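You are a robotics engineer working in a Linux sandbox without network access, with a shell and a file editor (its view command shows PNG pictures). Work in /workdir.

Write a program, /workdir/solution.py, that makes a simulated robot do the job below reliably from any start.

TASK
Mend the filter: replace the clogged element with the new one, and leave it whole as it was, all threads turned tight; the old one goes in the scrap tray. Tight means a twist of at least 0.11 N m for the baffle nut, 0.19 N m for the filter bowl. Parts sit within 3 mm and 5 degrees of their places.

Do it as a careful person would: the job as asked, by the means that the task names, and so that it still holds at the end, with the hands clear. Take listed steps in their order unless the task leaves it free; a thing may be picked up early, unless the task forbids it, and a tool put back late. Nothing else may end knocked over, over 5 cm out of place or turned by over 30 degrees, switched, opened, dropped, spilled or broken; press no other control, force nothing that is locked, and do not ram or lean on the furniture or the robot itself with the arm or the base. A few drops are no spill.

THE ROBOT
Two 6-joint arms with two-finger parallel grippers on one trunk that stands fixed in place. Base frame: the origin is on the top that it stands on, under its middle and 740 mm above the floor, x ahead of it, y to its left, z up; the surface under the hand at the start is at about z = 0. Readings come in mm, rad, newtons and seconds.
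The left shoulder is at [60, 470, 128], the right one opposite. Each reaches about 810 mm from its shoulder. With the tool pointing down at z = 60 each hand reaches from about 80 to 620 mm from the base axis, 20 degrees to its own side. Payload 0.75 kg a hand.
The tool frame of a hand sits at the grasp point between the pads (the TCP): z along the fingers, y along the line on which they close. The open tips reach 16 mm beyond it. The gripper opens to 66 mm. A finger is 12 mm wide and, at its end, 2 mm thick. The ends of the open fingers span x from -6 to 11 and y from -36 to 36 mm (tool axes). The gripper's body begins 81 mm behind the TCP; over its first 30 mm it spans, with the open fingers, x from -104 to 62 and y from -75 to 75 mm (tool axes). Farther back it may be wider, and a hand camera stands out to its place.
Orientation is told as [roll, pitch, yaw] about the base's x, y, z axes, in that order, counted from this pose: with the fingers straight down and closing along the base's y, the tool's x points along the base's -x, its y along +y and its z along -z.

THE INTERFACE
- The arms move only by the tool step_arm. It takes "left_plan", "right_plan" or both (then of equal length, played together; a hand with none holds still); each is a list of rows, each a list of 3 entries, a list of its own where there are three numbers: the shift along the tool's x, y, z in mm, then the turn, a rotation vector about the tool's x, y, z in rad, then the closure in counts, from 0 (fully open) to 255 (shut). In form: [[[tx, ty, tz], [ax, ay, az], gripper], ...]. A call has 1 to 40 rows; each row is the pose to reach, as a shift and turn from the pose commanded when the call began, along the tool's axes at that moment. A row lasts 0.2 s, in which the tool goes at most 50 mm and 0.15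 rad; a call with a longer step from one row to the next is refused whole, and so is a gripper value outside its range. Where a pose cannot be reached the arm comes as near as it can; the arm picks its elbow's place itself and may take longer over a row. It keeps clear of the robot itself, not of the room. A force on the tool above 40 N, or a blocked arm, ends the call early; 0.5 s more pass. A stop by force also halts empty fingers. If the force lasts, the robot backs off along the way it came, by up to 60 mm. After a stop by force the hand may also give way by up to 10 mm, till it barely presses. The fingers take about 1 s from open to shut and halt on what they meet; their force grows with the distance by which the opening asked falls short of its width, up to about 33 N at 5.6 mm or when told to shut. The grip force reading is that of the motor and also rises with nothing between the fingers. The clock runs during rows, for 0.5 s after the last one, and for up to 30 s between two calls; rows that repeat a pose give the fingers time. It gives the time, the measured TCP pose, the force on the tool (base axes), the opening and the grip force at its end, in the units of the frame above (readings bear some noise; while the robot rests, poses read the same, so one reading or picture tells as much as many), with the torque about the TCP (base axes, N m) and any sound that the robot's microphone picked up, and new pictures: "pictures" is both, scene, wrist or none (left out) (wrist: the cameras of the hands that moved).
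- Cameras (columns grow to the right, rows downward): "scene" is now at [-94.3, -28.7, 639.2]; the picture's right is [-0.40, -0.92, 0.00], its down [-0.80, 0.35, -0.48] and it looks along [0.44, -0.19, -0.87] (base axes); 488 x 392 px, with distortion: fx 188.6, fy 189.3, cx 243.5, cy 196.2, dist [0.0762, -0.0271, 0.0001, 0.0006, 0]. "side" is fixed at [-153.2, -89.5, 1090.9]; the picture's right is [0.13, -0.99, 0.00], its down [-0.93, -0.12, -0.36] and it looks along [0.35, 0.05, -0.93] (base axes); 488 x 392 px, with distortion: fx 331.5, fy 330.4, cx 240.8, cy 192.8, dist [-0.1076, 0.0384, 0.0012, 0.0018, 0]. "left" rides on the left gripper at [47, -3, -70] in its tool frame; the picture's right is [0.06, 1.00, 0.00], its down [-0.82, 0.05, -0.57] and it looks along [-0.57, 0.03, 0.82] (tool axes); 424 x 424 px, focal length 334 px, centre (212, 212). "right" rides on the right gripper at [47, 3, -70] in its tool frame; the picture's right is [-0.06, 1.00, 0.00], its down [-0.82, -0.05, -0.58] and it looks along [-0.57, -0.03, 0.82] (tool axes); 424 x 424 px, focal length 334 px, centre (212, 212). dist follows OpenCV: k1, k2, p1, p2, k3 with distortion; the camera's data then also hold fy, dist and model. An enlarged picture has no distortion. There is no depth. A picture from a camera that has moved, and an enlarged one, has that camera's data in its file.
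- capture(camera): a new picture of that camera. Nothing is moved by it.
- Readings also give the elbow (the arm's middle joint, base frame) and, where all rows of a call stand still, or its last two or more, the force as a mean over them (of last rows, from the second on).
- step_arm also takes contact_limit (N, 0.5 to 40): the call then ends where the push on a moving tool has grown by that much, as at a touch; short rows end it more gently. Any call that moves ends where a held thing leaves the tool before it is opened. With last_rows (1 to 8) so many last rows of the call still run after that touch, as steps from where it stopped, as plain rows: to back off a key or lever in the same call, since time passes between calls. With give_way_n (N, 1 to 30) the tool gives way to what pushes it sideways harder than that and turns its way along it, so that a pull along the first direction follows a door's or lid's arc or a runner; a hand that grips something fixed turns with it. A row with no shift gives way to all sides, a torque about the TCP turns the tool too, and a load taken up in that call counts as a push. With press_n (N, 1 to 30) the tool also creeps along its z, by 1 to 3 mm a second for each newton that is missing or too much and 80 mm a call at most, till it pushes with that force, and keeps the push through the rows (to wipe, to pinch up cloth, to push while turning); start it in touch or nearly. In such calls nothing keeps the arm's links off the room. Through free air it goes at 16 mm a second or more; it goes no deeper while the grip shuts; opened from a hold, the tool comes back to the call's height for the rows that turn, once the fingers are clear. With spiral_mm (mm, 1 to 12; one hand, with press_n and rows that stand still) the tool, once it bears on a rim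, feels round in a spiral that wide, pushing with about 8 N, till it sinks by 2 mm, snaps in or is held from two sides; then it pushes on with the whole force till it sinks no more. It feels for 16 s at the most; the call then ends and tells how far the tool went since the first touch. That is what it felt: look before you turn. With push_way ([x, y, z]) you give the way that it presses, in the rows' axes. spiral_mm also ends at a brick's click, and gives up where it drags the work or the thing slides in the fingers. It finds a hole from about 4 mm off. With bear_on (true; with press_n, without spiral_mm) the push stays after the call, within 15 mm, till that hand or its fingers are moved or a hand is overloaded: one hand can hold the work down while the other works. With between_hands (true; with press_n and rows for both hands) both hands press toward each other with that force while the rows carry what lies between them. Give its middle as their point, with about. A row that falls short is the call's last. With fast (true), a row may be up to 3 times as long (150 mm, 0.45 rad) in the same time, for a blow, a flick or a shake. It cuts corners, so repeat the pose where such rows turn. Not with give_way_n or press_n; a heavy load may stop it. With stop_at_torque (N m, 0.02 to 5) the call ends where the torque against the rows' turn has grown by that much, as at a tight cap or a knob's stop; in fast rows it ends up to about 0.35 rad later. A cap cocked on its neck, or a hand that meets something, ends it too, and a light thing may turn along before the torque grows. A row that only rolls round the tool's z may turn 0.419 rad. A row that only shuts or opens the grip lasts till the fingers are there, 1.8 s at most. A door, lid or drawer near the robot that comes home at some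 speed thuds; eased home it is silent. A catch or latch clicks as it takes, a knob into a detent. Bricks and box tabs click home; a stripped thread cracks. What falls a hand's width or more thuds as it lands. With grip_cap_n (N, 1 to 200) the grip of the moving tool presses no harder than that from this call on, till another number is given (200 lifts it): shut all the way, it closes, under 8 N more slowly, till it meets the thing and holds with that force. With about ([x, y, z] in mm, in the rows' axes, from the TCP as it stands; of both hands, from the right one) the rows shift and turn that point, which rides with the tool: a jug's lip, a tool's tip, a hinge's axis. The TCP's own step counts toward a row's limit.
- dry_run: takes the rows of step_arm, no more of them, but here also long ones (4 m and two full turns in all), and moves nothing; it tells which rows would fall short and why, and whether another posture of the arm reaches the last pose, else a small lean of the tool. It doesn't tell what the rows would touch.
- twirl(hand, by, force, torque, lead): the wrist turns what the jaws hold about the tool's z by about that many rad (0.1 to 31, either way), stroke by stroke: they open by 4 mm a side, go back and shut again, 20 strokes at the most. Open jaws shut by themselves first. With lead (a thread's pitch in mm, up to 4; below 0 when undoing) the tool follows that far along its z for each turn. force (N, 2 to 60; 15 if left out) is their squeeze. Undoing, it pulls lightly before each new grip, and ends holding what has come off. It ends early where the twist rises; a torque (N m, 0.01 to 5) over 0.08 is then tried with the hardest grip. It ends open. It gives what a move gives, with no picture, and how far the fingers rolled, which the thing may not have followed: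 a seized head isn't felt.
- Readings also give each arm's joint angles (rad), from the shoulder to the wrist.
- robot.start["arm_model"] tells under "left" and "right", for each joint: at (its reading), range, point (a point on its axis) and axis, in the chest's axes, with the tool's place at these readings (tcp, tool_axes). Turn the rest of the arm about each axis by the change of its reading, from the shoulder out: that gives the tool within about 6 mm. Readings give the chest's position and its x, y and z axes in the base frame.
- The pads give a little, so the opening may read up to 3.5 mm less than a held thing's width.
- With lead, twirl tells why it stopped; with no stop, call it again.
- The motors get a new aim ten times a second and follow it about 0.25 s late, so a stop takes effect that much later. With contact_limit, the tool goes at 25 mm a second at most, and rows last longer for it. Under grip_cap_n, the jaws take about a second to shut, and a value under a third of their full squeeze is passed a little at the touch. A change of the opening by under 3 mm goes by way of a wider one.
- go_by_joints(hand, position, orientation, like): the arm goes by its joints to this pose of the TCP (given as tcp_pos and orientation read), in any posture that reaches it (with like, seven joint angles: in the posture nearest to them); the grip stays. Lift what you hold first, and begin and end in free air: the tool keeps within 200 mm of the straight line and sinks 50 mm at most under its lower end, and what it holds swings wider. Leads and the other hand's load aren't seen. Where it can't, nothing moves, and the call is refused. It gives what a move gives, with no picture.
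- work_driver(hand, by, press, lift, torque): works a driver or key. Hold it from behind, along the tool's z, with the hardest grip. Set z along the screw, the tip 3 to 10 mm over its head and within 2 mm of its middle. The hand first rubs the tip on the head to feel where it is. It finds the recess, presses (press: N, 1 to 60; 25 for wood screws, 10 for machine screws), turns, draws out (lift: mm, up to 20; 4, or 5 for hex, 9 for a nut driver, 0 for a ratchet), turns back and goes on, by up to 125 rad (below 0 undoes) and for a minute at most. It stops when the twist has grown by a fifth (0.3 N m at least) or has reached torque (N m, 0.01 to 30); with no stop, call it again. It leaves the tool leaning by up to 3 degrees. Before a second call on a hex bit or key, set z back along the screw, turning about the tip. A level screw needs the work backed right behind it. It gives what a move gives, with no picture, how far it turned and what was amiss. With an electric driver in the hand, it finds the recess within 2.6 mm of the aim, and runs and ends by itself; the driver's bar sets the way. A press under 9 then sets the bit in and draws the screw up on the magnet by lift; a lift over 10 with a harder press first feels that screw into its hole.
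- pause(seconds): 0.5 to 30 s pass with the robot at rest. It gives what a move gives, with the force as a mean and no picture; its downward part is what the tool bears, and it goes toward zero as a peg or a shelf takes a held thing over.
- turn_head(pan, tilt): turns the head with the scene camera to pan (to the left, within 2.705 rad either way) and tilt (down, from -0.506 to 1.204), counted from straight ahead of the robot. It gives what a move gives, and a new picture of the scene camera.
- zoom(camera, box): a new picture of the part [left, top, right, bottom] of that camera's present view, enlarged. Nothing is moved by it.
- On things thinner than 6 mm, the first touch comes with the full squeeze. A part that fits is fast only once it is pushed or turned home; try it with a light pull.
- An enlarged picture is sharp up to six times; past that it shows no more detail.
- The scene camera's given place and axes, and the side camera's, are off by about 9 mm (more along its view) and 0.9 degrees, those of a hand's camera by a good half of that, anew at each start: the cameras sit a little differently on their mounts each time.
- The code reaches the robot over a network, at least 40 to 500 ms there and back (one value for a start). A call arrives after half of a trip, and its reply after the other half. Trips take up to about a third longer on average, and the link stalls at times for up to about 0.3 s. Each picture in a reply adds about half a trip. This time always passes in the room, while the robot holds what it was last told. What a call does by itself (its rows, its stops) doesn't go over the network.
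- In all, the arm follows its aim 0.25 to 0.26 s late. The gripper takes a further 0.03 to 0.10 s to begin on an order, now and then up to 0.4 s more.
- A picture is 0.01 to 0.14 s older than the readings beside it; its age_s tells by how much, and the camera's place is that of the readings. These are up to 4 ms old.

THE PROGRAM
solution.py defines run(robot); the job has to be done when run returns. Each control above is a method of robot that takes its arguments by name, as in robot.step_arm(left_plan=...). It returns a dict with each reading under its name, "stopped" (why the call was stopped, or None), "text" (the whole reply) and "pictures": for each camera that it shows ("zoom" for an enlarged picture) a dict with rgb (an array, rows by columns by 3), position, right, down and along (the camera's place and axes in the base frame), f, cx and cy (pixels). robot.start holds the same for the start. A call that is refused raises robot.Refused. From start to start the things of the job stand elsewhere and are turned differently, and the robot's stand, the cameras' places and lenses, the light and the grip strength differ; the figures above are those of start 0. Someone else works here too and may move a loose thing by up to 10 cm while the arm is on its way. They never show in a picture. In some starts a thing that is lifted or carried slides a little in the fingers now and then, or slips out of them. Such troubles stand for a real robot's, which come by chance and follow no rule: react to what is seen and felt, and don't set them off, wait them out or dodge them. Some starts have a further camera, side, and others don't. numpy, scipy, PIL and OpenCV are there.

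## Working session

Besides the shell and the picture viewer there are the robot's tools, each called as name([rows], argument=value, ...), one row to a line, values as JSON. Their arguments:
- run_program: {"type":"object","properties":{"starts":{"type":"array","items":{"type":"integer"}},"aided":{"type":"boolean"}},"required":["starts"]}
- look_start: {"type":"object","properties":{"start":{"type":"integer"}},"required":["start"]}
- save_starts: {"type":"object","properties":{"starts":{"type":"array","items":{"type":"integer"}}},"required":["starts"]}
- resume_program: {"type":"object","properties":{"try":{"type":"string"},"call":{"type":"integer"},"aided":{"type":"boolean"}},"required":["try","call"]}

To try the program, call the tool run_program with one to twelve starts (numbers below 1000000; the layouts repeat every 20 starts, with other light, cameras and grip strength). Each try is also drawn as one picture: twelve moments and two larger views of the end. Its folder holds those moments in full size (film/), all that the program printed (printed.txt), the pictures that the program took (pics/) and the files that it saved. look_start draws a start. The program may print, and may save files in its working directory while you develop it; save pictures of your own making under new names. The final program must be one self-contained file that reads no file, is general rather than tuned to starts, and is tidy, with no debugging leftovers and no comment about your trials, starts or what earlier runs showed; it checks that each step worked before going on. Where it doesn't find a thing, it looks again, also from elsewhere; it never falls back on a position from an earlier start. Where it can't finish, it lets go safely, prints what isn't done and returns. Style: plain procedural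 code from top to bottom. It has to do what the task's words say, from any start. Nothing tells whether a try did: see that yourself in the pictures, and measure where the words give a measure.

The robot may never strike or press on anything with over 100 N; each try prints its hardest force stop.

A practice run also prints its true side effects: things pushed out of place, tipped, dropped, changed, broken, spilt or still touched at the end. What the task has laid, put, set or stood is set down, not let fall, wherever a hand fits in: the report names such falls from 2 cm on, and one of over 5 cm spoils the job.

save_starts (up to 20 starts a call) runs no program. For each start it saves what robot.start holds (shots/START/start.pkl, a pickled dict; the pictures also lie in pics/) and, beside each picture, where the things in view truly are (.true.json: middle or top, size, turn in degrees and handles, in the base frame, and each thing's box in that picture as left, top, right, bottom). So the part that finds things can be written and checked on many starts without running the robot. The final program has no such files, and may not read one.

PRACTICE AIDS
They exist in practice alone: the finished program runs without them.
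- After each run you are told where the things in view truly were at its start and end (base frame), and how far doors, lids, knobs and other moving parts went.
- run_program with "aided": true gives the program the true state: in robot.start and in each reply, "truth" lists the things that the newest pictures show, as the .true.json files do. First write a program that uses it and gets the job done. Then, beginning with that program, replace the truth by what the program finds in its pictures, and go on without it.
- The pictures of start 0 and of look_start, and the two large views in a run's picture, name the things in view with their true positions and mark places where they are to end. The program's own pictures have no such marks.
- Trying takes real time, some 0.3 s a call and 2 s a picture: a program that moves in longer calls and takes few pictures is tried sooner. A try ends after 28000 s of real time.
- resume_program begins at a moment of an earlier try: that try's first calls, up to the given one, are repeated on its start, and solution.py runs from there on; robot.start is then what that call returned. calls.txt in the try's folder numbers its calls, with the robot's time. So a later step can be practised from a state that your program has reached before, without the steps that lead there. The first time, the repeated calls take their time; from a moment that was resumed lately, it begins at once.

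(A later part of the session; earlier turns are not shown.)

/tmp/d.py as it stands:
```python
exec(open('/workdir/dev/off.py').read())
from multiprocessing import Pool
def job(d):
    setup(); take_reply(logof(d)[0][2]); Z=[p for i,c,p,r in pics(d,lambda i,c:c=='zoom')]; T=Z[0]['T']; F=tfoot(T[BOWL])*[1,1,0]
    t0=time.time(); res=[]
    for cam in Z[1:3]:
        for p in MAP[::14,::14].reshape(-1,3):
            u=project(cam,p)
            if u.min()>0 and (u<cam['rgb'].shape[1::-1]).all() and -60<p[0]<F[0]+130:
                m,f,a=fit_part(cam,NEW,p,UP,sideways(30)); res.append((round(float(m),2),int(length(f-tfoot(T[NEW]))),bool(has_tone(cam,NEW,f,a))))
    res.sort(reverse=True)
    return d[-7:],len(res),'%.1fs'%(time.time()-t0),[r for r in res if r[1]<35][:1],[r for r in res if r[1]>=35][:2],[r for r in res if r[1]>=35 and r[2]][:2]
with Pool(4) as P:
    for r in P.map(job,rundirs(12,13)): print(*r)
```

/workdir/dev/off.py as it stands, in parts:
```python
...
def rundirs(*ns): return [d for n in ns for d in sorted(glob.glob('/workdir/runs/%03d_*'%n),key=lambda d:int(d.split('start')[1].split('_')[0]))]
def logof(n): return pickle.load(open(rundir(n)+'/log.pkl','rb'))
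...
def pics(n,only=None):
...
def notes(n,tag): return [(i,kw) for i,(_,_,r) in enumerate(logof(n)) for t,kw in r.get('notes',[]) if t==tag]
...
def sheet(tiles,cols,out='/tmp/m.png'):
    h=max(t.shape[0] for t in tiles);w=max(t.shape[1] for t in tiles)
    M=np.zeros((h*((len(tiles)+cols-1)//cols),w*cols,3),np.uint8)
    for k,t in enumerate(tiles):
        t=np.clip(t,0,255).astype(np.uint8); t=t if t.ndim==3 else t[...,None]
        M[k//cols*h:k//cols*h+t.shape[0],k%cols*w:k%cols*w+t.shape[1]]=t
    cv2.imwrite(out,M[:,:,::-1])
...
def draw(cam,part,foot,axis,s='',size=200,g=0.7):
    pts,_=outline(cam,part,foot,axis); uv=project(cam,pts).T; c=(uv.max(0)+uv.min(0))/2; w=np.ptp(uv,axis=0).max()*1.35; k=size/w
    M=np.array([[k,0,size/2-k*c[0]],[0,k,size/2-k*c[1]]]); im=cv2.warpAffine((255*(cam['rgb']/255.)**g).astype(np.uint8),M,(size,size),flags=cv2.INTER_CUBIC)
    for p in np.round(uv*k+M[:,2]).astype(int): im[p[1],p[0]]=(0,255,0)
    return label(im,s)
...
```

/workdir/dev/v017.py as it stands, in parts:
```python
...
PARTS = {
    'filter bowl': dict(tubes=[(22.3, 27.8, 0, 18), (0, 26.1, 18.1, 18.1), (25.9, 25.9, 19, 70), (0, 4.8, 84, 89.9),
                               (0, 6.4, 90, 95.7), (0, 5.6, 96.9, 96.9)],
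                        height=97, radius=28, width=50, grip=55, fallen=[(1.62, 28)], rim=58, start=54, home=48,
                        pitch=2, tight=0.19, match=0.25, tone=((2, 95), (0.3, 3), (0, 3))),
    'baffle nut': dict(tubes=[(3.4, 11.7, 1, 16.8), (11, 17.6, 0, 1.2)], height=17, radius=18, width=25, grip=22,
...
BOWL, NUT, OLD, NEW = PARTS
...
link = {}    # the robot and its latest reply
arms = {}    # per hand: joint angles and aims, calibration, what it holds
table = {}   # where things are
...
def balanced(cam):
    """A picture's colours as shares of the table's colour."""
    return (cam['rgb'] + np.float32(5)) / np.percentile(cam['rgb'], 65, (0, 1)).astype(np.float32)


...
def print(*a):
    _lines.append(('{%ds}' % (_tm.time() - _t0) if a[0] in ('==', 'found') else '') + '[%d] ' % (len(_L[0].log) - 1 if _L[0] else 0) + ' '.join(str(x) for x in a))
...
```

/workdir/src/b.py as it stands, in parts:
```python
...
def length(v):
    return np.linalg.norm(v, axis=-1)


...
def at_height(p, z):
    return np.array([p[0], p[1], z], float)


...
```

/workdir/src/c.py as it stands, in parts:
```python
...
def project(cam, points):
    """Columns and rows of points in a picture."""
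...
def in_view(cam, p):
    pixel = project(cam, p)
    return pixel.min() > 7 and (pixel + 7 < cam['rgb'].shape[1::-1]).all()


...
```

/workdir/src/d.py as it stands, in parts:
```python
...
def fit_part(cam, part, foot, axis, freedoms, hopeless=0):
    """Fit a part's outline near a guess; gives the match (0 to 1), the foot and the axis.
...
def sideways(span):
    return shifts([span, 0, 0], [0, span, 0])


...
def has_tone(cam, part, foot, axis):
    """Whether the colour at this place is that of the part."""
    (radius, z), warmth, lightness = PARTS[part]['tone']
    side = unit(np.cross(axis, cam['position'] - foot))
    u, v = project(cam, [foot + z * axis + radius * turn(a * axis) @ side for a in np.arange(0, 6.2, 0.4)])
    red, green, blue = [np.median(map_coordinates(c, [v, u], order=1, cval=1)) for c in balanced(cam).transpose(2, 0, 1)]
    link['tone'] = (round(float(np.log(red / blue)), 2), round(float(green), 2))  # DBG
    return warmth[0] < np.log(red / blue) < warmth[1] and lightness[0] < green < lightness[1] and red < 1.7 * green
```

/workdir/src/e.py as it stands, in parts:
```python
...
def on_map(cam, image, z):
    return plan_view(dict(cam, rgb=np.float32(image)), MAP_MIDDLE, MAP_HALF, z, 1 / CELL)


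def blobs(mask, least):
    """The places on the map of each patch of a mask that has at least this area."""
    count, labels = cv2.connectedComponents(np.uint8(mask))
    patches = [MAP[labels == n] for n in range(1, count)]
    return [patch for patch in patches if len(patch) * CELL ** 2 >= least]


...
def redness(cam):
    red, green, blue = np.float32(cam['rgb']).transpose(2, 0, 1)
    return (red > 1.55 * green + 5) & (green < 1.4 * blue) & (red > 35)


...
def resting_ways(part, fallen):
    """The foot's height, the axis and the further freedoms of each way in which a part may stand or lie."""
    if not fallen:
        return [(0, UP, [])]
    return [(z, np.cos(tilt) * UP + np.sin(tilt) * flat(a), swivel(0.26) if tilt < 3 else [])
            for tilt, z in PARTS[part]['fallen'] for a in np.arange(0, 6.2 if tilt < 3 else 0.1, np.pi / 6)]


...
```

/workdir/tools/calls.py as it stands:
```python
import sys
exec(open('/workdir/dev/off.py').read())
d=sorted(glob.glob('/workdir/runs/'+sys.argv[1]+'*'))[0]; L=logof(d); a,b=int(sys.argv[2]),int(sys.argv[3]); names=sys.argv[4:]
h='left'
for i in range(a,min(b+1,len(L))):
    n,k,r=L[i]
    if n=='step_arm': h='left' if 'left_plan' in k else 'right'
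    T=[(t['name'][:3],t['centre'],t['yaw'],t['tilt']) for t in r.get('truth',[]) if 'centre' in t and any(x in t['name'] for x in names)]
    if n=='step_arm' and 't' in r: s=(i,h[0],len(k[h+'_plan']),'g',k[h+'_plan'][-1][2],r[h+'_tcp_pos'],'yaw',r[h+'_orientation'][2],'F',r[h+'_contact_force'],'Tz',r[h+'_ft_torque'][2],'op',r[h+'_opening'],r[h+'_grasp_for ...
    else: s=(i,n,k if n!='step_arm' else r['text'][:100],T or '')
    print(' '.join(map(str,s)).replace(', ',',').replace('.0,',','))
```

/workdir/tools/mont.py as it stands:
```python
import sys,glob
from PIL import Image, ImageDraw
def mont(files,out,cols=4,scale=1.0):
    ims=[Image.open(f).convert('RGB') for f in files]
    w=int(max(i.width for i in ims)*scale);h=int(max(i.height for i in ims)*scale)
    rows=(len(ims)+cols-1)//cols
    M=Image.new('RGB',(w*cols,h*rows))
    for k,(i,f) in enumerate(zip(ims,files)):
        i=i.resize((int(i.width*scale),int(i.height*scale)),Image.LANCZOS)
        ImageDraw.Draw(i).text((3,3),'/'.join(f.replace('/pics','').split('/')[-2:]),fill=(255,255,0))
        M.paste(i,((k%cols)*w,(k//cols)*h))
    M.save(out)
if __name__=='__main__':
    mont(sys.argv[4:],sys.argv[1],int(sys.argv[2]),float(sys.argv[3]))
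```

run_program(starts=[212,213,214,215,216,217,218,219,233,223,229,237], aided=true)

```text
start 212: the program ran to its end; ended at 1237 s after 537 calls; force stops 0; side effects: none; picture: runs/021_start212/film.png
truly, at the start (base frame, mm): new element middle [102.0, 50.0, 18.0], turned 33.0 degrees; baffle nut middle [214.0, 100.0, 102.0], turned -90.0 degrees; filter bowl middle [214.0, 100.0, 97.0], turned -90.0 degrees; clogged element middle [214.0, 100.0, 76.0], turned -90.0 degrees; scrap tray top [189.0, -96.0, 4.0], turned -93.0 degrees; leaflet middle [435.0, -6.0, 133.0], turned -94.0 degrees; scrap tray middle [189.0, -96.0, 15.0], turned -93.0 degrees
truly, at the end (base frame, mm): new element middle [214.0, 100.0, 76.0], turned -20.0 degrees; baffle nut middle [214.0, 100.0, 102.0], turned -56.0 degrees; filter bowl middle [214.0, 100.0, 97.0], turned -82.0 degrees; clogged element middle [143.0, -375.0, 18.0], turned 11.0 degrees; scrap tray top [189.0, -96.0, 4.0], turned -93.0 degrees; leaflet holder middle [529.0, 640.0, 107.0], turned -90.0 degrees; scrap tray middle [189.0, -96.0, 15.0], turned -93.0 degrees
[537] Not done: put the clogged element in the tray.

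start 213: the program ran to its end; ended at 16 s after 19 calls; force stops 0; side effects: none; picture: runs/021_start213/film.png
truly, at the start (base frame, mm): new element middle [184.0, 29.0, 18.0], turned -113.0 degrees; baffle nut middle [164.0, -50.0, 102.0], turned -90.0 degrees; filter bowl middle [164.0, -50.0, 97.0], turned -90.0 degrees; clogged element middle [164.0, -50.0, 76.0], turned -90.0 degrees; scrap tray top [155.0, -203.0, 4.0], turned -83.0 degrees; leaflet holder middle [479.0, 490.0, 107.0], turned -90.0 degrees; scrap tray middle [155.0, -203.0, 15.0], turned -83.0 degrees
truly, at the end (base frame, mm): new element middle [184.0, 29.0, 18.0], turned -113.0 degrees; baffle nut middle [164.0, -50.0, 102.0], turned -90.0 degrees; filter bowl middle [164.0, -50.0, 97.0], turned -90.0 degrees; clogged element middle [164.0, -50.0, 76.0], turned -90.0 degrees; scrap tray top [155.0, -203.0, 4.0], turned -83.0 degrees; leaflet holder middle [479.0, 490.0, 107.0], turned -90.0 degrees; scrap tray middle [155.0, -203.0, 15.0], turned -83.0 degrees
wl off, take the nut off, put the clogged element in the tray, fit the new element, screw the nut on, screw the bowl on.

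start 214: the program ran to its end; ended at 1110 s after 511 calls; force stops 0; side effects: none; picture: runs/021_start214/film.png
truly, at the start (base frame, mm): new element middle [120.0, 171.0, 18.0], turned 155.0 degrees; baffle nut middle [214.0, 50.0, 102.0], turned -90.0 degrees; filter bowl middle [214.0, 50.0, 97.0], turned -90.0 degrees; clogged element middle [214.0, 50.0, 76.0], turned -90.0 degrees; scrap tray top [145.0, -203.0, 4.0], turned -89.0 degrees; leaflet middle [388.0, -10.0, 133.0], turned -92.0 degrees; scrap tray middle [145.0, -203.0, 15.0], turned -89.0 degrees
truly, at the end (base frame, mm): new element middle [214.0, 50.0, 76.0], turned 162.0 degrees; baffle nut middle [214.0, 50.0, 102.0], turned -79.0 degrees; filter bowl middle [214.0, 50.0, 97.0], turned -120.0 degrees; clogged element middle [141.0, -198.0, 22.0], turned -93.0 degrees; scrap tray top [145.0, -203.0, 4.0], turned -89.0 degrees; leaflet holder middle [529.0, 590.0, 107.0], turned -90.0 degrees; scrap tray middle [145.0, -203.0, 15.0], turned -89.0 degrees
[511] The filter is mended.

start 215: the program ran to its end; ended at 1620 s after 582 calls; force stops 0; side effects: none; picture: runs/021_start215/film.png
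truly, at the start (base frame, mm): new element middle [343.0, -41.0, 18.0], turned -132.0 degrees; baffle nut middle [314.0, 50.0, 102.0], turned -90.0 degrees; filter bowl middle [314.0, 50.0, 97.0], turned -90.0 degrees; clogged element middle [314.0, 50.0, 76.0], turned -90.0 degrees; scrap tray top [223.0, -119.0, 4.0], turned -109.0 degrees; scrap tray middle [223.0, -119.0, 15.0], turned -109.0 degrees; leaflet middle [546.0, 68.0, 133.0], turned -79.0 degrees
truly, at the end (base frame, mm): new element middle [314.0, 50.0, 76.0], turned -141.0 degrees; baffle nut middle [314.0, 50.0, 102.0], turned -54.0 degrees; filter bowl middle [355.0, 283.0, 27.0], turned -49.0 degrees; clogged element middle [202.0, -142.0, 22.0], turned -90.0 degrees; scrap tray top [223.0, -118.0, 4.0], turned -109.0 degrees; scrap tray middle [223.0, -118.0, 15.0], turned -109.0 degrees
[582] Not done: screw the bowl on.

start 216: the program ran to its end; ended at 961 s after 481 calls; force stops 0; side effects: none; picture: runs/021_start216/film.png
truly, at the start (base frame, mm): new element middle [140.0, 172.0, 18.0], turned 130.0 degrees; baffle nut middle [264.0, 100.0, 102.0], turned -90.0 degrees; filter bowl middle [264.0, 100.0, 97.0], turned -90.0 degrees; clogged element middle [264.0, 100.0, 76.0], turned -90.0 degrees; scrap tray top [251.0, -140.0, 4.0], turned -69.0 degrees; scrap tray middle [251.0, -140.0, 15.0], turned -69.0 degrees; leaflet middle [532.0, 125.0, 133.0], turned -93.0 degrees
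truly, at the end (base frame, mm): new element middle [264.0, 100.0, 76.0], turned 143.0 degrees; baffle nut middle [264.0, 100.0, 102.0], turned -48.0 degrees; filter bowl middle [264.0, 100.0, 97.0], turned -77.0 degrees; clogged element middle [248.0, -140.0, 22.0], turned -101.0 degrees; scrap tray top [251.0, -139.0, 4.0], turned -69.0 degrees; scrap tray middle [251.0, -139.0, 15.0], turned -69.0 degrees; leaflet holder middle [579.0, 640.0, 107.0], turned -90.0 degrees
[481] The filter is mended.

start 217: the program ran to its end; ended at 1127 s after 495 calls; force stops 0; side effects: none; picture: runs/021_start217/film.png
truly, at the start (base frame, mm): new element middle [228.0, 137.0, 18.0], turned 126.0 degrees; baffle nut middle [214.0, 50.0, 102.0], turned -90.0 degrees; filter bowl middle [214.0, 50.0, 97.0], turned -90.0 degrees; clogged element middle [214.0, 50.0, 76.0], turned -90.0 degrees; scrap tray top [204.0, -157.0, 4.0], turned -121.0 degrees; scrap tray middle [204.0, -157.0, 15.0], turned -121.0 degrees; leaflet middle [512.0, 15.0, 133.0], turned -91.0 degrees
truly, at the end (base frame, mm): new element middle [214.0, 50.0, 76.0], turned 122.0 degrees; baffle nut middle [214.0, 50.0, 102.0], turned -34.0 degrees; filter bowl middle [214.0, 50.0, 97.0], turned 37.0 degrees; clogged element middle [199.0, -160.0, 22.0], turned -98.0 degrees; scrap tray top [204.0, -157.0, 4.0], turned -121.0 degrees; leaflet holder middle [529.0, 590.0, 107.0], turned -90.0 degrees; scrap tray middle [204.0, -157.0, 15.0], turned -121.0 degrees
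[495] The filter is mended.

start 218: the program ran to its end; ended at 1214 s after 541 calls; force stops 0; side effects: none; picture: runs/021_start218/film.png
truly, at the start (base frame, mm): new element middle [225.0, 200.0, 18.0], turned -154.0 degrees; baffle nut middle [264.0, 100.0, 102.0], turned -90.0 degrees; filter bowl middle [264.0, 100.0, 97.0], turned -90.0 degrees; clogged element middle [264.0, 100.0, 76.0], turned -90.0 degrees; scrap tray top [137.0, -101.0, 4.0], turned -118.0 degrees; leaflet middle [456.0, 30.0, 133.0], turned -87.0 degrees; scrap tray middle [137.0, -101.0, 15.0], turned -118.0 degrees
truly, at the end (base frame, mm): new element middle [264.0, 100.0, 76.0], turned -172.0 degrees; baffle nut middle [264.0, 100.0, 102.0], turned -78.0 degrees; filter bowl middle [264.0, 100.0, 97.0], turned 139.0 degrees; clogged element middle [136.0, -101.0, 22.0], turned -83.0 degrees; scrap tray top [137.0, -101.0, 4.0], turned -117.0 degrees; leaflet holder middle [579.0, 640.0, 107.0], turned -90.0 degrees
[541] The filter is mended.

start 219: the program ran to its end; ended at 1046 s after 528 calls; force stops 0; side effects: none; picture: runs/021_start219/film.png
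truly, at the start (base frame, mm): new element middle [176.0, 140.0, 18.0], turned 46.0 degrees; baffle nut middle [164.0, 0.0, 102.0], turned -90.0 degrees; filter bowl middle [164.0, 0.0, 97.0], turned -90.0 degrees; clogged element middle [164.0, 0.0, 76.0], turned -90.0 degrees; scrap tray top [115.0, -166.0, 4.0], turned -68.0 degrees; leaflet middle [354.0, -32.0, 133.0], turned -95.0 degrees; scrap tray middle [115.0, -166.0, 15.0], turned -68.0 degrees
truly, at the end (base frame, mm): new element middle [164.0, 0.0, 76.0], turned 21.0 degrees; baffle nut middle [164.0, 0.0, 102.0], turned -96.0 degrees; filter bowl middle [164.0, 0.0, 97.0], turned -63.0 degrees; clogged element middle [112.0, -169.0, 22.0], turned -88.0 degrees; scrap tray top [115.0, -166.0, 4.0], turned -68.0 degrees; leaflet holder middle [479.0, 540.0, 107.0], turned -90.0 degrees; scrap tray middle [115.0, -166.0, 15.0], turned -68.0 degrees
[528] The filter is mended.

start 233: the program ran to its end; ended at 972 s after 480 calls; force stops 0; side effects: none; picture: runs/021_start233/film.png
truly, at the start (base frame, mm): new element middle [184.0, 29.0, 18.0], turned -113.0 degrees; baffle nut middle [164.0, -50.0, 102.0], turned -90.0 degrees; filter bowl middle [164.0, -50.0, 97.0], turned -90.0 degrees; clogged element middle [164.0, -50.0, 76.0], turned -90.0 degrees; scrap tray top [155.0, -203.0, 4.0], turned -83.0 degrees; leaflet holder middle [479.0, 490.0, 107.0], turned -90.0 degrees; scrap tray middle [155.0, -203.0, 15.0], turned -83.0 degrees; leaflet middle [373.0, 49.0, 133.0], turned -101.0 degrees
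truly, at the end (base frame, mm): new element middle [164.0, -50.0, 76.0], turned -100.0 degrees; baffle nut middle [164.0, -50.0, 102.0], turned -169.0 degrees; filter bowl middle [164.0, -50.0, 97.0], turned 161.0 degrees; clogged element middle [151.0, -202.0, 22.0], turned -94.0 degrees; scrap tray top [155.0, -203.0, 4.0], turned -83.0 degrees; leaflet holder middle [479.0, 490.0, 107.0], turned -90.0 degrees; scrap tray middle [155.0, -203.0, 15.0], turned -83.0 degrees
[480] The filter is mended.

start 223: the program ran to its end; ended at 1065 s after 524 calls; force stops 0; side effects: none; picture: runs/021_start223/film.png
truly, at the start (base frame, mm): new element middle [258.0, -80.0, 18.0], turned 20.0 degrees; baffle nut middle [264.0, 0.0, 102.0], turned -90.0 degrees; filter bowl middle [264.0, 0.0, 97.0], turned -90.0 degrees; clogged element middle [264.0, 0.0, 76.0], turned -90.0 degrees; scrap tray top [157.0, -151.0, 4.0], turned -101.0 degrees; leaflet middle [492.0, 115.0, 133.0], turned -92.0 degrees; scrap tray middle [157.0, -151.0, 15.0], turned -101.0 degrees
truly, at the end (base frame, mm): new element middle [264.0, 0.0, 76.0], turned -11.0 degrees; baffle nut middle [264.0, 0.0, 102.0], turned 165.0 degrees; filter bowl middle [264.0, 0.0, 97.0], turned -93.0 degrees; clogged element middle [158.0, -152.0, 22.0], turned -83.0 degrees; scrap tray top [157.0, -150.0, 4.0], turned -101.0 degrees; leaflet holder middle [579.0, 540.0, 107.0], turned -90.0 degrees; scrap tray middle [157.0, -150.0, 15.0], turned -101.0 degrees; leaflet middle [492.0, 115.0, 133.0], turned -92.0 degrees
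[524] The filter is mended.

start 229: the program ran to its end; ended at 1107 s after 580 calls; force stops 0; side effects: none; picture: runs/021_start229/film.png
truly, at the start (base frame, mm): new element middle [332.0, 8.0, 18.0], turned 41.0 degrees; baffle nut middle [264.0, 0.0, 102.0], turned -90.0 degrees; filter bowl middle [264.0, 0.0, 97.0], turned -90.0 degrees; clogged element middle [264.0, 0.0, 76.0], turned -90.0 degrees; scrap tray top [357.0, -202.0, 4.0], turned -85.0 degrees; scrap tray middle [357.0, -202.0, 15.0], turned -85.0 degrees; leaflet middle [538.0, 133.0, 133.0], turned -77.0 degrees
truly, at the end (base frame, mm): new element middle [264.0, 1.0, 76.0], turned 122.0 degrees; baffle nut middle [264.0, 0.0, 102.0], turned -39.0 degrees; filter bowl middle [264.0, 0.0, 97.0], turned -126.0 degrees; clogged element middle [359.0, -203.0, 22.0], turned -117.0 degrees; scrap tray top [357.0, -202.0, 4.0], turned -85.0 degrees; scrap tray middle [357.0, -202.0, 15.0], turned -85.0 degrees; leaflet holder middle [579.0, 540.0, 107.0], turned -90.0 degrees
[580] The filter is mended.

start 237: the program ran to its end; ended at 991 s after 470 calls; force stops 0; side effects: none; picture: runs/021_start237/film.png
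truly, at the start (base frame, mm): new element middle [228.0, 137.0, 18.0], turned 126.0 degrees; baffle nut middle [214.0, 50.0, 102.0], turned -90.0 degrees; filter bowl middle [214.0, 50.0, 97.0], turned -90.0 degrees; clogged element middle [214.0, 50.0, 76.0], turned -90.0 degrees; scrap tray top [204.0, -157.0, 4.0], turned -121.0 degrees; scrap tray middle [204.0, -157.0, 15.0], turned -121.0 degrees; leaflet middle [512.0, 15.0, 133.0], turned -91.0 degrees
truly, at the end (base frame, mm): new element middle [214.0, 50.0, 76.0], turned 120.0 degrees; baffle nut middle [214.0, 50.0, 102.0], turned -56.0 degrees; filter bowl middle [214.0, 50.0, 97.0], turned -120.0 degrees; clogged element middle [202.0, -156.0, 22.0], turned -98.0 degrees; scrap tray top [204.0, -157.0, 4.0], turned -121.0 degrees; leaflet holder middle [529.0, 590.0, 107.0], turned -90.0 degrees; scrap tray middle [204.0, -157.0, 15.0], turned -121.0 degrees
[470] The filter is mended.
```

```bash
cd /workdir; grep "Mishap" runs/021_*/out.txt | grep -v "21[235]/" | cut -c10-150; cat runs/021_start213/out.txt | cut -c1-140; grep "Mishap\|found\|grasp\|>>" runs/021_start21[25]/out.txt | cut -c15-150
```

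```text
start218/out.txt:[103] Mishap: the filter bowl slipped out of the fingers.
start218/out.txt:[114] Mishap: stopped in row 16 (left hand): the held thing left the tool; the commanded pose is now the measured one.
{0s}[1] == survey () 1.1
[2] restate left [ 1.17  1.14  3.14  0.03 -1.28  1.18]
[5] restate right [ 2.02  0.77  1.91 -1.7  -0.39  1.64]
[11] Mishap: the filter is not in view.
{10s}[11] == survey () 8.4
[15] Mishap: the filter is not in view.
{14s}[15] == survey () 8.4
[19] Mishap: the filter is not in view.
{17s}[19] == withdraw ('left',) 8.4
{17s}[19] == withdraw ('right',) 8.4
[19] Not done: find the filter, calibrate the right arm, calibrate the left arm, find the tray, take the bowl off, take the nut off, put the
212/out.txt:[224] grasp clogged element ['0.24 right -0.0 0.4', '0.28 left -0.0 0.4']
212/out.txt:[243]    >> ['heard: thud', 'stopped in row 9 (right hand): the held thing left the tool; the commanded pose is now the meas
212/out.txt:[243] Mishap: the clogged element slipped out of the fingers.
212/out.txt:[273] Mishap: the clogged element is not in view.
212/out.txt:[301] Mishap: the clogged element is not in view.
212/out.txt:[329] Mishap: the clogged element is not in view.
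212/out.txt:{669s}[334] found new element ['0.72'] err [-1.5  3.5  0. ] tilt 0
212/out.txt:[334] grasp new element ['0.13 left 1.2 0.0', '0.20 left 0.9 -0.2']
212/out.txt:[364] grasp baffle nut ['0.08 left -0.0 0.0', '0.16 left -0.0 0.2']
212/out.txt:[462] grasp filter bowl ['0.08 left -0.0 0.0', '0.16 left -0.0 -0.2']
215/out.txt:[234] grasp clogged element ['0.24 right -0.0 0.4', '0.26 right -0.0 0.2']
215/out.txt:{408s}[271] found new element ['0.65'] err [0.9 0.2 0. ] tilt 0
215/out.txt:[271] grasp new element ['0.29 right 0.3 0.4', '0.31 right 0.3 0.2']
215/out.txt:[317] grasp baffle nut ['0.10 left -0.0 0.0', '0.18 left -0.0 0.2']
215/out.txt:[447] grasp filter bowl ['0.10 left -0.0 0.0', '0.18 left -0.0 0.2']
215/out.txt:[456]    >> ['stopped in row 14 (left hand): the held thing left the tool; the commanded pose is now the measured one']
215/out.txt:[456] Mishap: the filter bowl slipped out of the fingers.
215/out.txt:{880s}[487] found filter bowl ['0.42'] err [-145.8 -436.5    2.6] tilt 93
215/out.txt:[487] grasp filter bowl ['0.29 left -0.4 0.7', '0.44 left -0.4 0.6']
215/out.txt:[494] Mishap: the filter bowl is no longer at [ 245. -176.   20.].
215/out.txt:[524] Mishap: the filter bowl is not in view.
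215/out.txt:[552] Mishap: the filter bowl is not in view.
215/out.txt:[580] Mishap: the filter bowl is not in view.
```

```bash
cd /workdir && ls runs/021_start213/pics; python tools/mont.py /tmp/m.png 3 1 $(ls runs/021_start213/pics/*zoom.png | head -3)
```

```text
000_left.json
000_left.png
000_right.json
000_right.png
000_scene.json
000_scene.png
000_side.json
000_side.png
009_scene.json
009_scene.png
010_zoom.json
010_zoom.png
011_zoom.json
011_zoom.png
012_zoom.json
012_zoom.png
013_scene.json
013_scene.png
014_zoom.json
014_zoom.png
015_zoom.json
015_zoom.png
016_zoom.json
016_zoom.png
017_scene.json
017_scene.png
018_zoom.json
018_zoom.png
019_zoom.json
019_zoom.png
020_zoom.json
020_zoom.png
```

View /tmp/m.png

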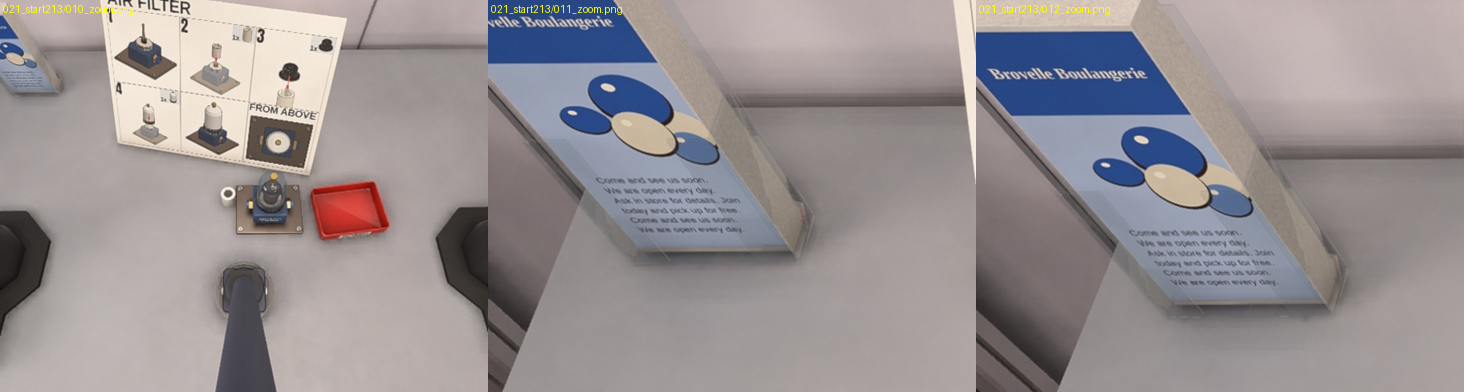

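```bash
cd /workdir && cat > /tmp/t6.py <<'EOF'
exec(open('/workdir/dev/off.py').read())
rows=[]
for d in rundirs(15,16,17,18,19,20,21):
    L=logof(d); i=[k for k,(n,kw,r) in enumerate(L) if n=='zoom'][0]
    (_,_,cam,_),=pics(d,lambda j,c:j==i); F=np.array(cam['T'][BOWL]['centre'])*[1,1,0]
    red,green,blue=balanced(cam).transpose(2,0,1); out=[]
    for k,t in ((1.5,.25),(1.5,.15),(1.35,.15),(1.25,.15)):
        P=blobs(on_map(cam,(blue>k*red)&(blue>t),40)>0.5,100)
        out+=[max([len(p)*16 for p in P if length(p.mean(0)-F)<45],default=0),sum(length(p.mean(0))<length(F) and length(p.mean(0)-F)>45 for p in P)]
    T=blobs(on_map(cam, redness(cam), 20) > 0.5, 100)
    rows.append((out,d[-12:],max(len(p) for p in T)*16,np.percentile(cam['rgb'],65,(0,1))))
for r in sorted(rows,key=lambda r:r[0])[:12]: print(r)
A=np.array([r[0]+[r[2]] for r in rows]); print(A.min(0),np.median(A,0),A.max(0),len(A))
EOF
python /tmp/t6.py
```

```text
([0, np.int64(1), 0, np.int64(1), 112, np.int64(1), 1968, np.int64(0)], 's/016_start7', 14096, array([147., 146., 158.]))
([0, np.int64(1), 0, np.int64(1), 160, np.int64(1), 1920, np.int64(0)], '/017_start16', 11024, array([163., 159., 157.]))
([0, np.int64(1), 0, np.int64(1), 1408, np.int64(0), 2080, np.int64(0)], '/017_start18', 13632, array([201., 200., 218.]))
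([0, np.int64(1), 0, np.int64(1), 1568, np.int64(0), 2240, np.int64(0)], '/018_start18', 13648, array([201., 200., 218.]))
([0, np.int64(1), 0, np.int64(1), 1728, np.int64(0), 2160, np.int64(0)], '021_start218', 12304, array([161., 160., 159.]))
([176, np.int64(0), 176, np.int64(0), 1120, np.int64(0), 1632, np.int64(0)], '021_start213', 12320, array([183., 173., 171.]))
([208, np.int64(0), 208, np.int64(0), 1120, np.int64(0), 1216, np.int64(0)], '020_start200', 11632, array([207., 191., 181.]))
([272, np.int64(0), 272, np.int64(0), 1008, np.int64(0), 1408, np.int64(0)], '/017_start19', 12704, array([145., 145., 150.]))
([320, np.int64(0), 320, np.int64(0), 1120, np.int64(0), 1488, np.int64(0)], '020_start207', 10928, array([165., 161., 158.]))
([352, np.int64(0), 352, np.int64(0), 1104, np.int64(0), 1424, np.int64(0)], '019_start111', 9968, array([142., 125., 119.]))
([384, np.int64(0), 384, np.int64(0), 1136, np.int64(0), 1408, np.int64(0)], '020_start211', 13936, array([141., 146., 157.]))
([400, np.int64(0), 400, np.int64(0), 1248, np.int64(0), 1664, np.int64(0)], '/016_start11', 11728, array([158., 154., 152.]))
[   0    0    0    0  112    0 1216    0 9968] [  576.     0.   576.     0.  1344.     0.  1776.     0. 12608.] [ 1184     1  1184     1  1872     1  2368     1 14976] 59
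```

```bash
cd /workdir && cat > /tmp/t7.py <<'EOF'
exec(open('/workdir/dev/off.py').read())
tiles=[]
for d,lo,part in (('/workdir/runs/021_start212',243,OLD),('/workdir/runs/021_start215',456,BOWL)):
    i,k=[(i,k) for i,k in notes(d,'change') if i>lo][0]
    P=pics(d,lambda j,c:i<=j<i+14); cam=P[0][2]; t=cam['T'][part]; print(t['centre'],t['tilt'])
    u,v=project(cam,t['centre']).astype(int); print('change at part',k['change'][v-6:v+7,u-6:u+7].max())
    tiles+=[cam['rgb'],k['change']*1280]
    best=min([p for _,c,p,_ in P if c=='zoom'],key=lambda p:length(project(p,t['centre'])-[244,196])); tiles.append(best['rgb']); print(project(best,t['centre']))
sheet(tiles,3)
EOF
python /tmp/t7.py
```

```text
[142.0, -378.0, 20.0] 171
change at part 1.1652983
[171.81 244.07]
[355.0, 283.0, 27.0] 93
change at part 0.7567254
[184.45 238.28]
```

View /tmp/m.png

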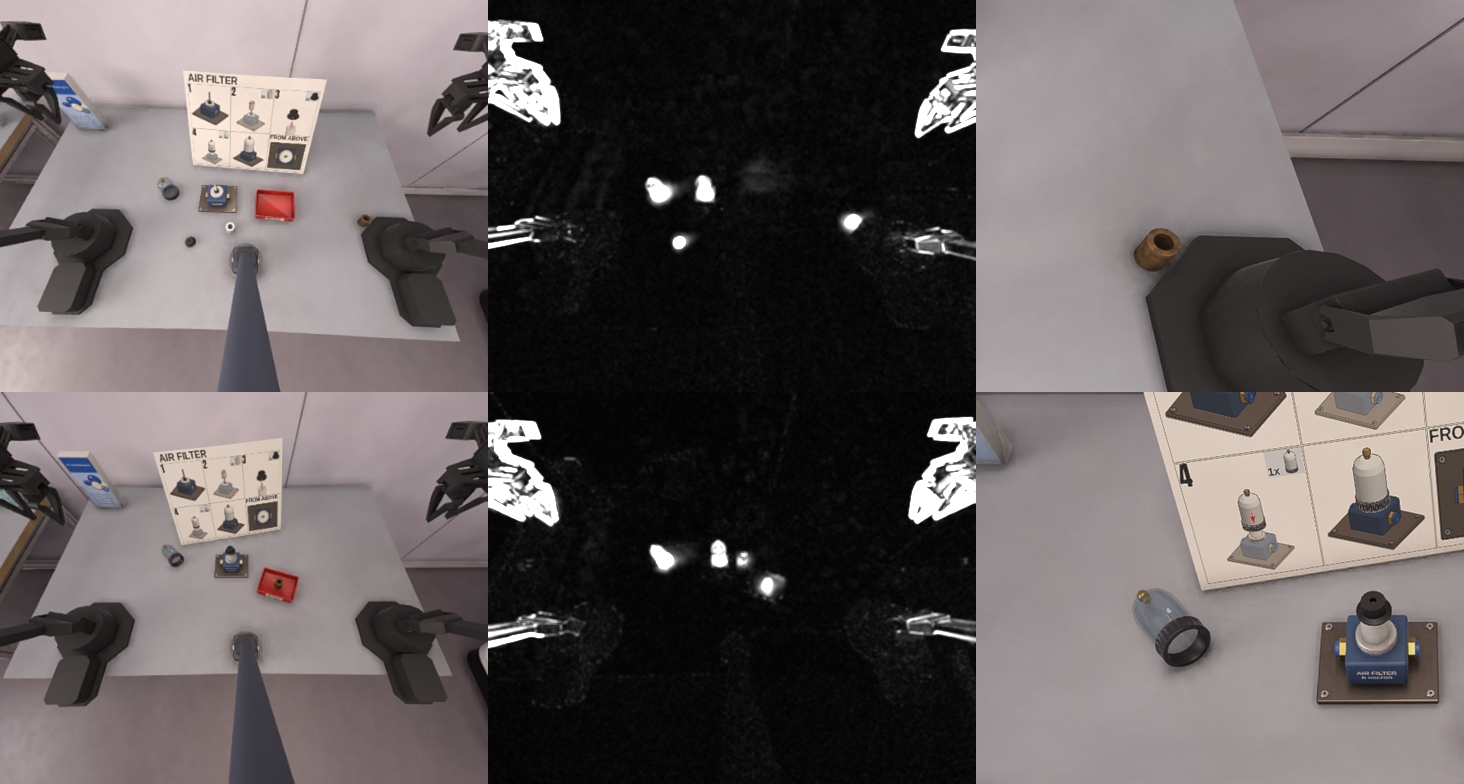

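```bash
cd /workdir && cat > /tmp/t8.py <<'EOF'
import pickle,glob
exec(open('/workdir/dev/off.py').read())
exec(open('/workdir/src/d.py').read())
tiles=[]
d,lo,part='/workdir/runs/021_start215',456,BOWL
i,k=[(i,k) for i,k in notes(d,'change') if i>lo][0]
s=[k for j,k in notes(d,'state') if j>=lo][0]; arms.update(s['arms']); table.update(s['table'])
P=pics(d,lambda j,c:i<=j<i+17); t=P[0][2]['T'][part]; c=np.array(t['centre'])
print(table['filter'], s['F0'])
for j,cn,cam,_ in P[1:]:
    if cn=='zoom' and in_view(cam,c):
        res=[]
        for z,axis,fr in resting_ways(part,True):
            res.append(fit_part(cam,part,at_height(c-48*axis,z),axis,sideways(30)+fr,0.32))
        m,f,a=max(res,key=lambda r:r[0]); print(j,np.array([r[0] for r in res]),f,a,has_tone(cam,part,f,a),link['tone'])
        tiles.append(draw(cam,part,f,a,'%.2f'%m,400))
sheet(tiles,3)
EOF
python /tmp/t8.py; python tools/calls.py 021_start215 454 457;  python tools/calls.py 021_start212 234 244
```

```text
[330.03  46.63   0.  ] [314.  50.   0.]
465 [0.25 0.58 0.58 0.19 0.22 0.23 0.23 0.28 0.27 0.2  0.28 0.21] [333.73 250.32  28.  ] [ 0.75  0.66 -0.05] False (0.22, 0.64)
466 [0.24 0.58 0.58 0.19 0.21 0.23 0.22 0.27 0.25 0.2  0.27 0.19] [334.39 250.35  28.  ] [ 0.75  0.66 -0.05] False (0.29, 0.67)
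471 [0.25 0.59 0.59 0.19 0.21 0.24 0.22 0.27 0.24 0.2  0.27 0.2 ] [333.82 250.28  28.  ] [ 0.75  0.66 -0.05] False (0.27, 0.68)
472 [0.24 0.51 0.51 0.22 0.24 0.27 0.24 0.26 0.22 0.25 0.3  0.22] [334.26 250.43  28.  ] [ 0.75  0.66 -0.05] True (0.32, 0.71)
454 capture {'camera': 'left'} 
455 l 1 g 255 [289.6,220.2,50.9] yaw -0.742 F [0.5,-1,4.0] Tz 0.02 op 50.1 26.8  
456 l 17 g 255 [291.3,219.6,174.1] yaw -0.73 F [0.9,-1.1,2.2] Tz -0.02 op 0.0 21.4 stopped in row 14 (left hand): the held thing left the tool; 
457 l 1 g 0 [291.2,219,172.1] yaw -0.73 F [-1,0.5,0.4] Tz -0.03 op 66.1 0.0  
234 capture {'camera': 'right'} 
235 r 1 g 255 [214,102.3,77.0] yaw 1.288 F [-1.2,-3.9,0.1] Tz -0.01 op 26.0 33.4  
236 r 11 g 255 [214.5,102.5,166.8] yaw 1.279 F [0.8,3.2,-2.0] Tz 0.02 op 26.0 33.0  
237 r 2 g 255 [214,100.3,167.6] yaw 1.279 F [1.5,6.1,-0.5] Tz -0.01 op 26.0 33.4  
238 r 9 g 255 [186.3,-91.7,174.4] yaw 1.215 F [2,3.8,0.9] Tz 0.02 op 26.0 33.0  
239 capture {'camera': 'right'} 
240 r 9 g 255 [157.5,-176.7,311.0] yaw 1.186 F [-1,-2.8,-3.2] Tz 0.02 op 26.0 32.8  
241 r 10 g 255 [251.7,-421.5,312.7] yaw 0.161 F [-2.8,-0.2,-3.7] Tz 0.05 op 26.0 32.9  
242 zoom {'camera': 'scene','box': [100,89,387,320]} 
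243 r 13 g 255 [215.5,-225.6,227.9] yaw 0.784 F [-0.1,1.3,-0.2] Tz 0.0 op 0.0 25.9 stopped in row 9 (right hand): the held thing left the tool; 
244 r 1 g 0 [215,-226,228.0] yaw 0.779 F [1.1,1,-2.0] Tz -0.01 op 66.1 0.0  
```

View /tmp/m.png

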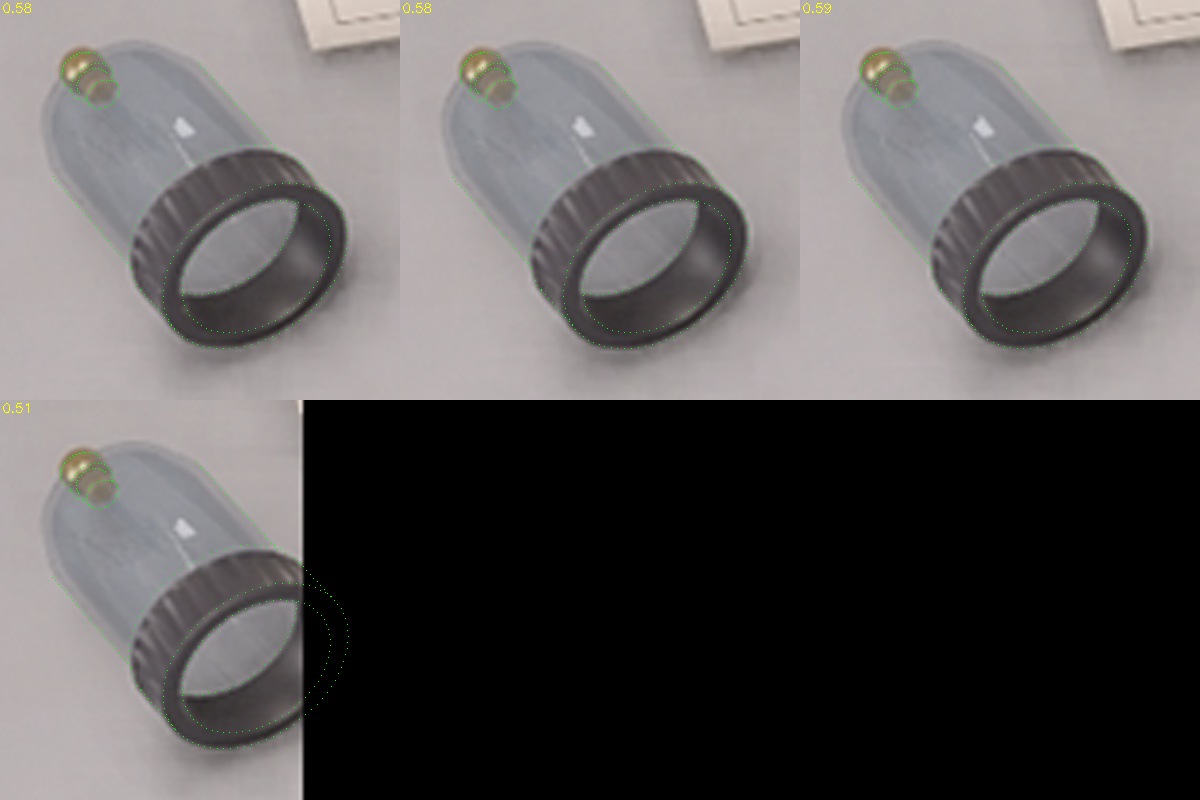

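```bash
cd /workdir && grep -h "\] tray" runs/0{17,18,19,20,21}_*/out.txt | awk '{printf "%.2f/%.2f ", $3, $4}'; echo; cat > /tmp/t9.py <<'EOF'
exec(open('/workdir/dev/off.py').read())
exec(open('/workdir/src/d.py').read().replace("round(float(green), 2))","round(float(green), 2), round(float(red/green),2))"))
PARTS[BOWL]['tone']=((26,9),(-1,1),(0,1))
out=[]
for d in rundirs(17,18,19,20,21):
    st=notes(d,'state')
    if len(st)<8: continue
    s=st[4][1]; off=s['table']['filter']-s['F0']; seen=set(); L=logof(d)
    for j,c,cam,_ in pics(d,lambda j,c:c=='zoom'):
        b=cam['kw']['box']
        if b[2]-b[0]>150: continue
        for t in L[j][2].get('truth',[]):
            part=t['name']
            if part not in PARTS or 'centre' not in t: continue
            c=np.array(t['centre'])+off; key=(part,tuple(np.round(c/10)))
            u,v=project(cam,c)
            if key in seen or c[2]>60 or not(50<u<438 and 50<v<342): continue
            seen.add(key); fallen=30<t['tilt'] and not (t['tilt']>150 and 'element' in part); H=PARTS[part]['height']/2
            m,f,a=max([fit_part(cam,part,at_height(c-H*axis,z),axis,sideways(12)+fr,0.35) for z,axis,fr in resting_ways(part,fallen)],key=lambda r:r[0])
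            has_tone(cam,part,f,a); out.append((part,fallen,m,*link['tone'],d[-12:],j))
pickle.dump(out,open('/tmp/tones.pkl','wb'))
for part in PARTS:
    for fallen in (False,True):
        A=np.array([o[2:6] for o in out if o[:2]==(part,fallen)])
        if len(A): print(part,fallen,len(A),'min',np.sort(A,0)[:2].ravel(),'med',np.median(A,0),'max',A.max(0))
EOF
python /tmp/t9.py
```

```text
1.00/0.00 0.44/0.00 0.08/0.00 0.45/0.00 0.03/0.00 1.00/0.00 1.00/0.00 0.35/0.00 0.53/0.00 1.00/0.00 1.00/0.00 0.98/0.00 1.00/0.00 1.00/0.00 0.56/0.00 0.52/0.00 0.98/0.00 1.00/0.00 1.00/0.00 1.00/0.00 0.58/0.00 0.90/0.00 1.00/0.00 0.39/0.00 0.08/0.00 0.55/0.00 0.52/0.00 1.00/0.00 0.61/0.00 0.85/0.00 0.00/0.00 0.52/0.00 0.00/0.00 0.08/0.00 0.61/0.00 0.10/0.00 0.97/0.00 0.98/0.00 1.00/0.00 1.00/0.00 0.47/0.00 
filter bowl False 34 min [ 0.47 -0.05  0.36  0.97  0.49 -0.04  0.36  0.98] med [ 0.53 -0.01  0.47  1.  ] max [0.62 0.08 0.57 1.03]
filter bowl True 12 min [ 0.43 -0.04  0.32  1.01  0.43 -0.04  0.33  1.02] med [ 0.53 -0.01  0.36  1.03] max [0.59 0.05 0.4  1.05]
baffle nut False 47 min [0.67 0.01 0.3  1.01 0.67 0.01 0.3  1.01] med [0.77 0.04 0.37 1.03] max [0.83 0.06 0.53 1.05]
baffle nut True 3 min [ 0.57 -0.02  0.26  1.01  0.58  0.    0.26  1.02] med [0.58 0.   0.26 1.02] max [0.63 0.03 0.41 1.02]
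clogged element False 33 min [0.6  0.58 0.53 1.27 0.62 0.59 0.53 1.27] med [0.69 0.6  0.56 1.29] max [0.81 0.62 0.58 1.31]
clogged element True 4 min [0.61 0.59 0.4  1.31 0.61 0.61 0.46 1.32] med [0.66 0.63 0.48 1.33] max [0.72 0.7  0.52 1.35]
new element False 55 min [0.64 0.01 1.29 0.95 0.64 0.01 1.29 0.97] med [0.72 0.08 1.46 1.02] max [0.78 0.11 1.65 1.04]
new element True 10 min [0.61 0.04 0.94 1.   0.62 0.07 1.12 1.01] med [0.66 0.08 1.27 1.02] max [0.76 0.09 1.48 1.03]
```

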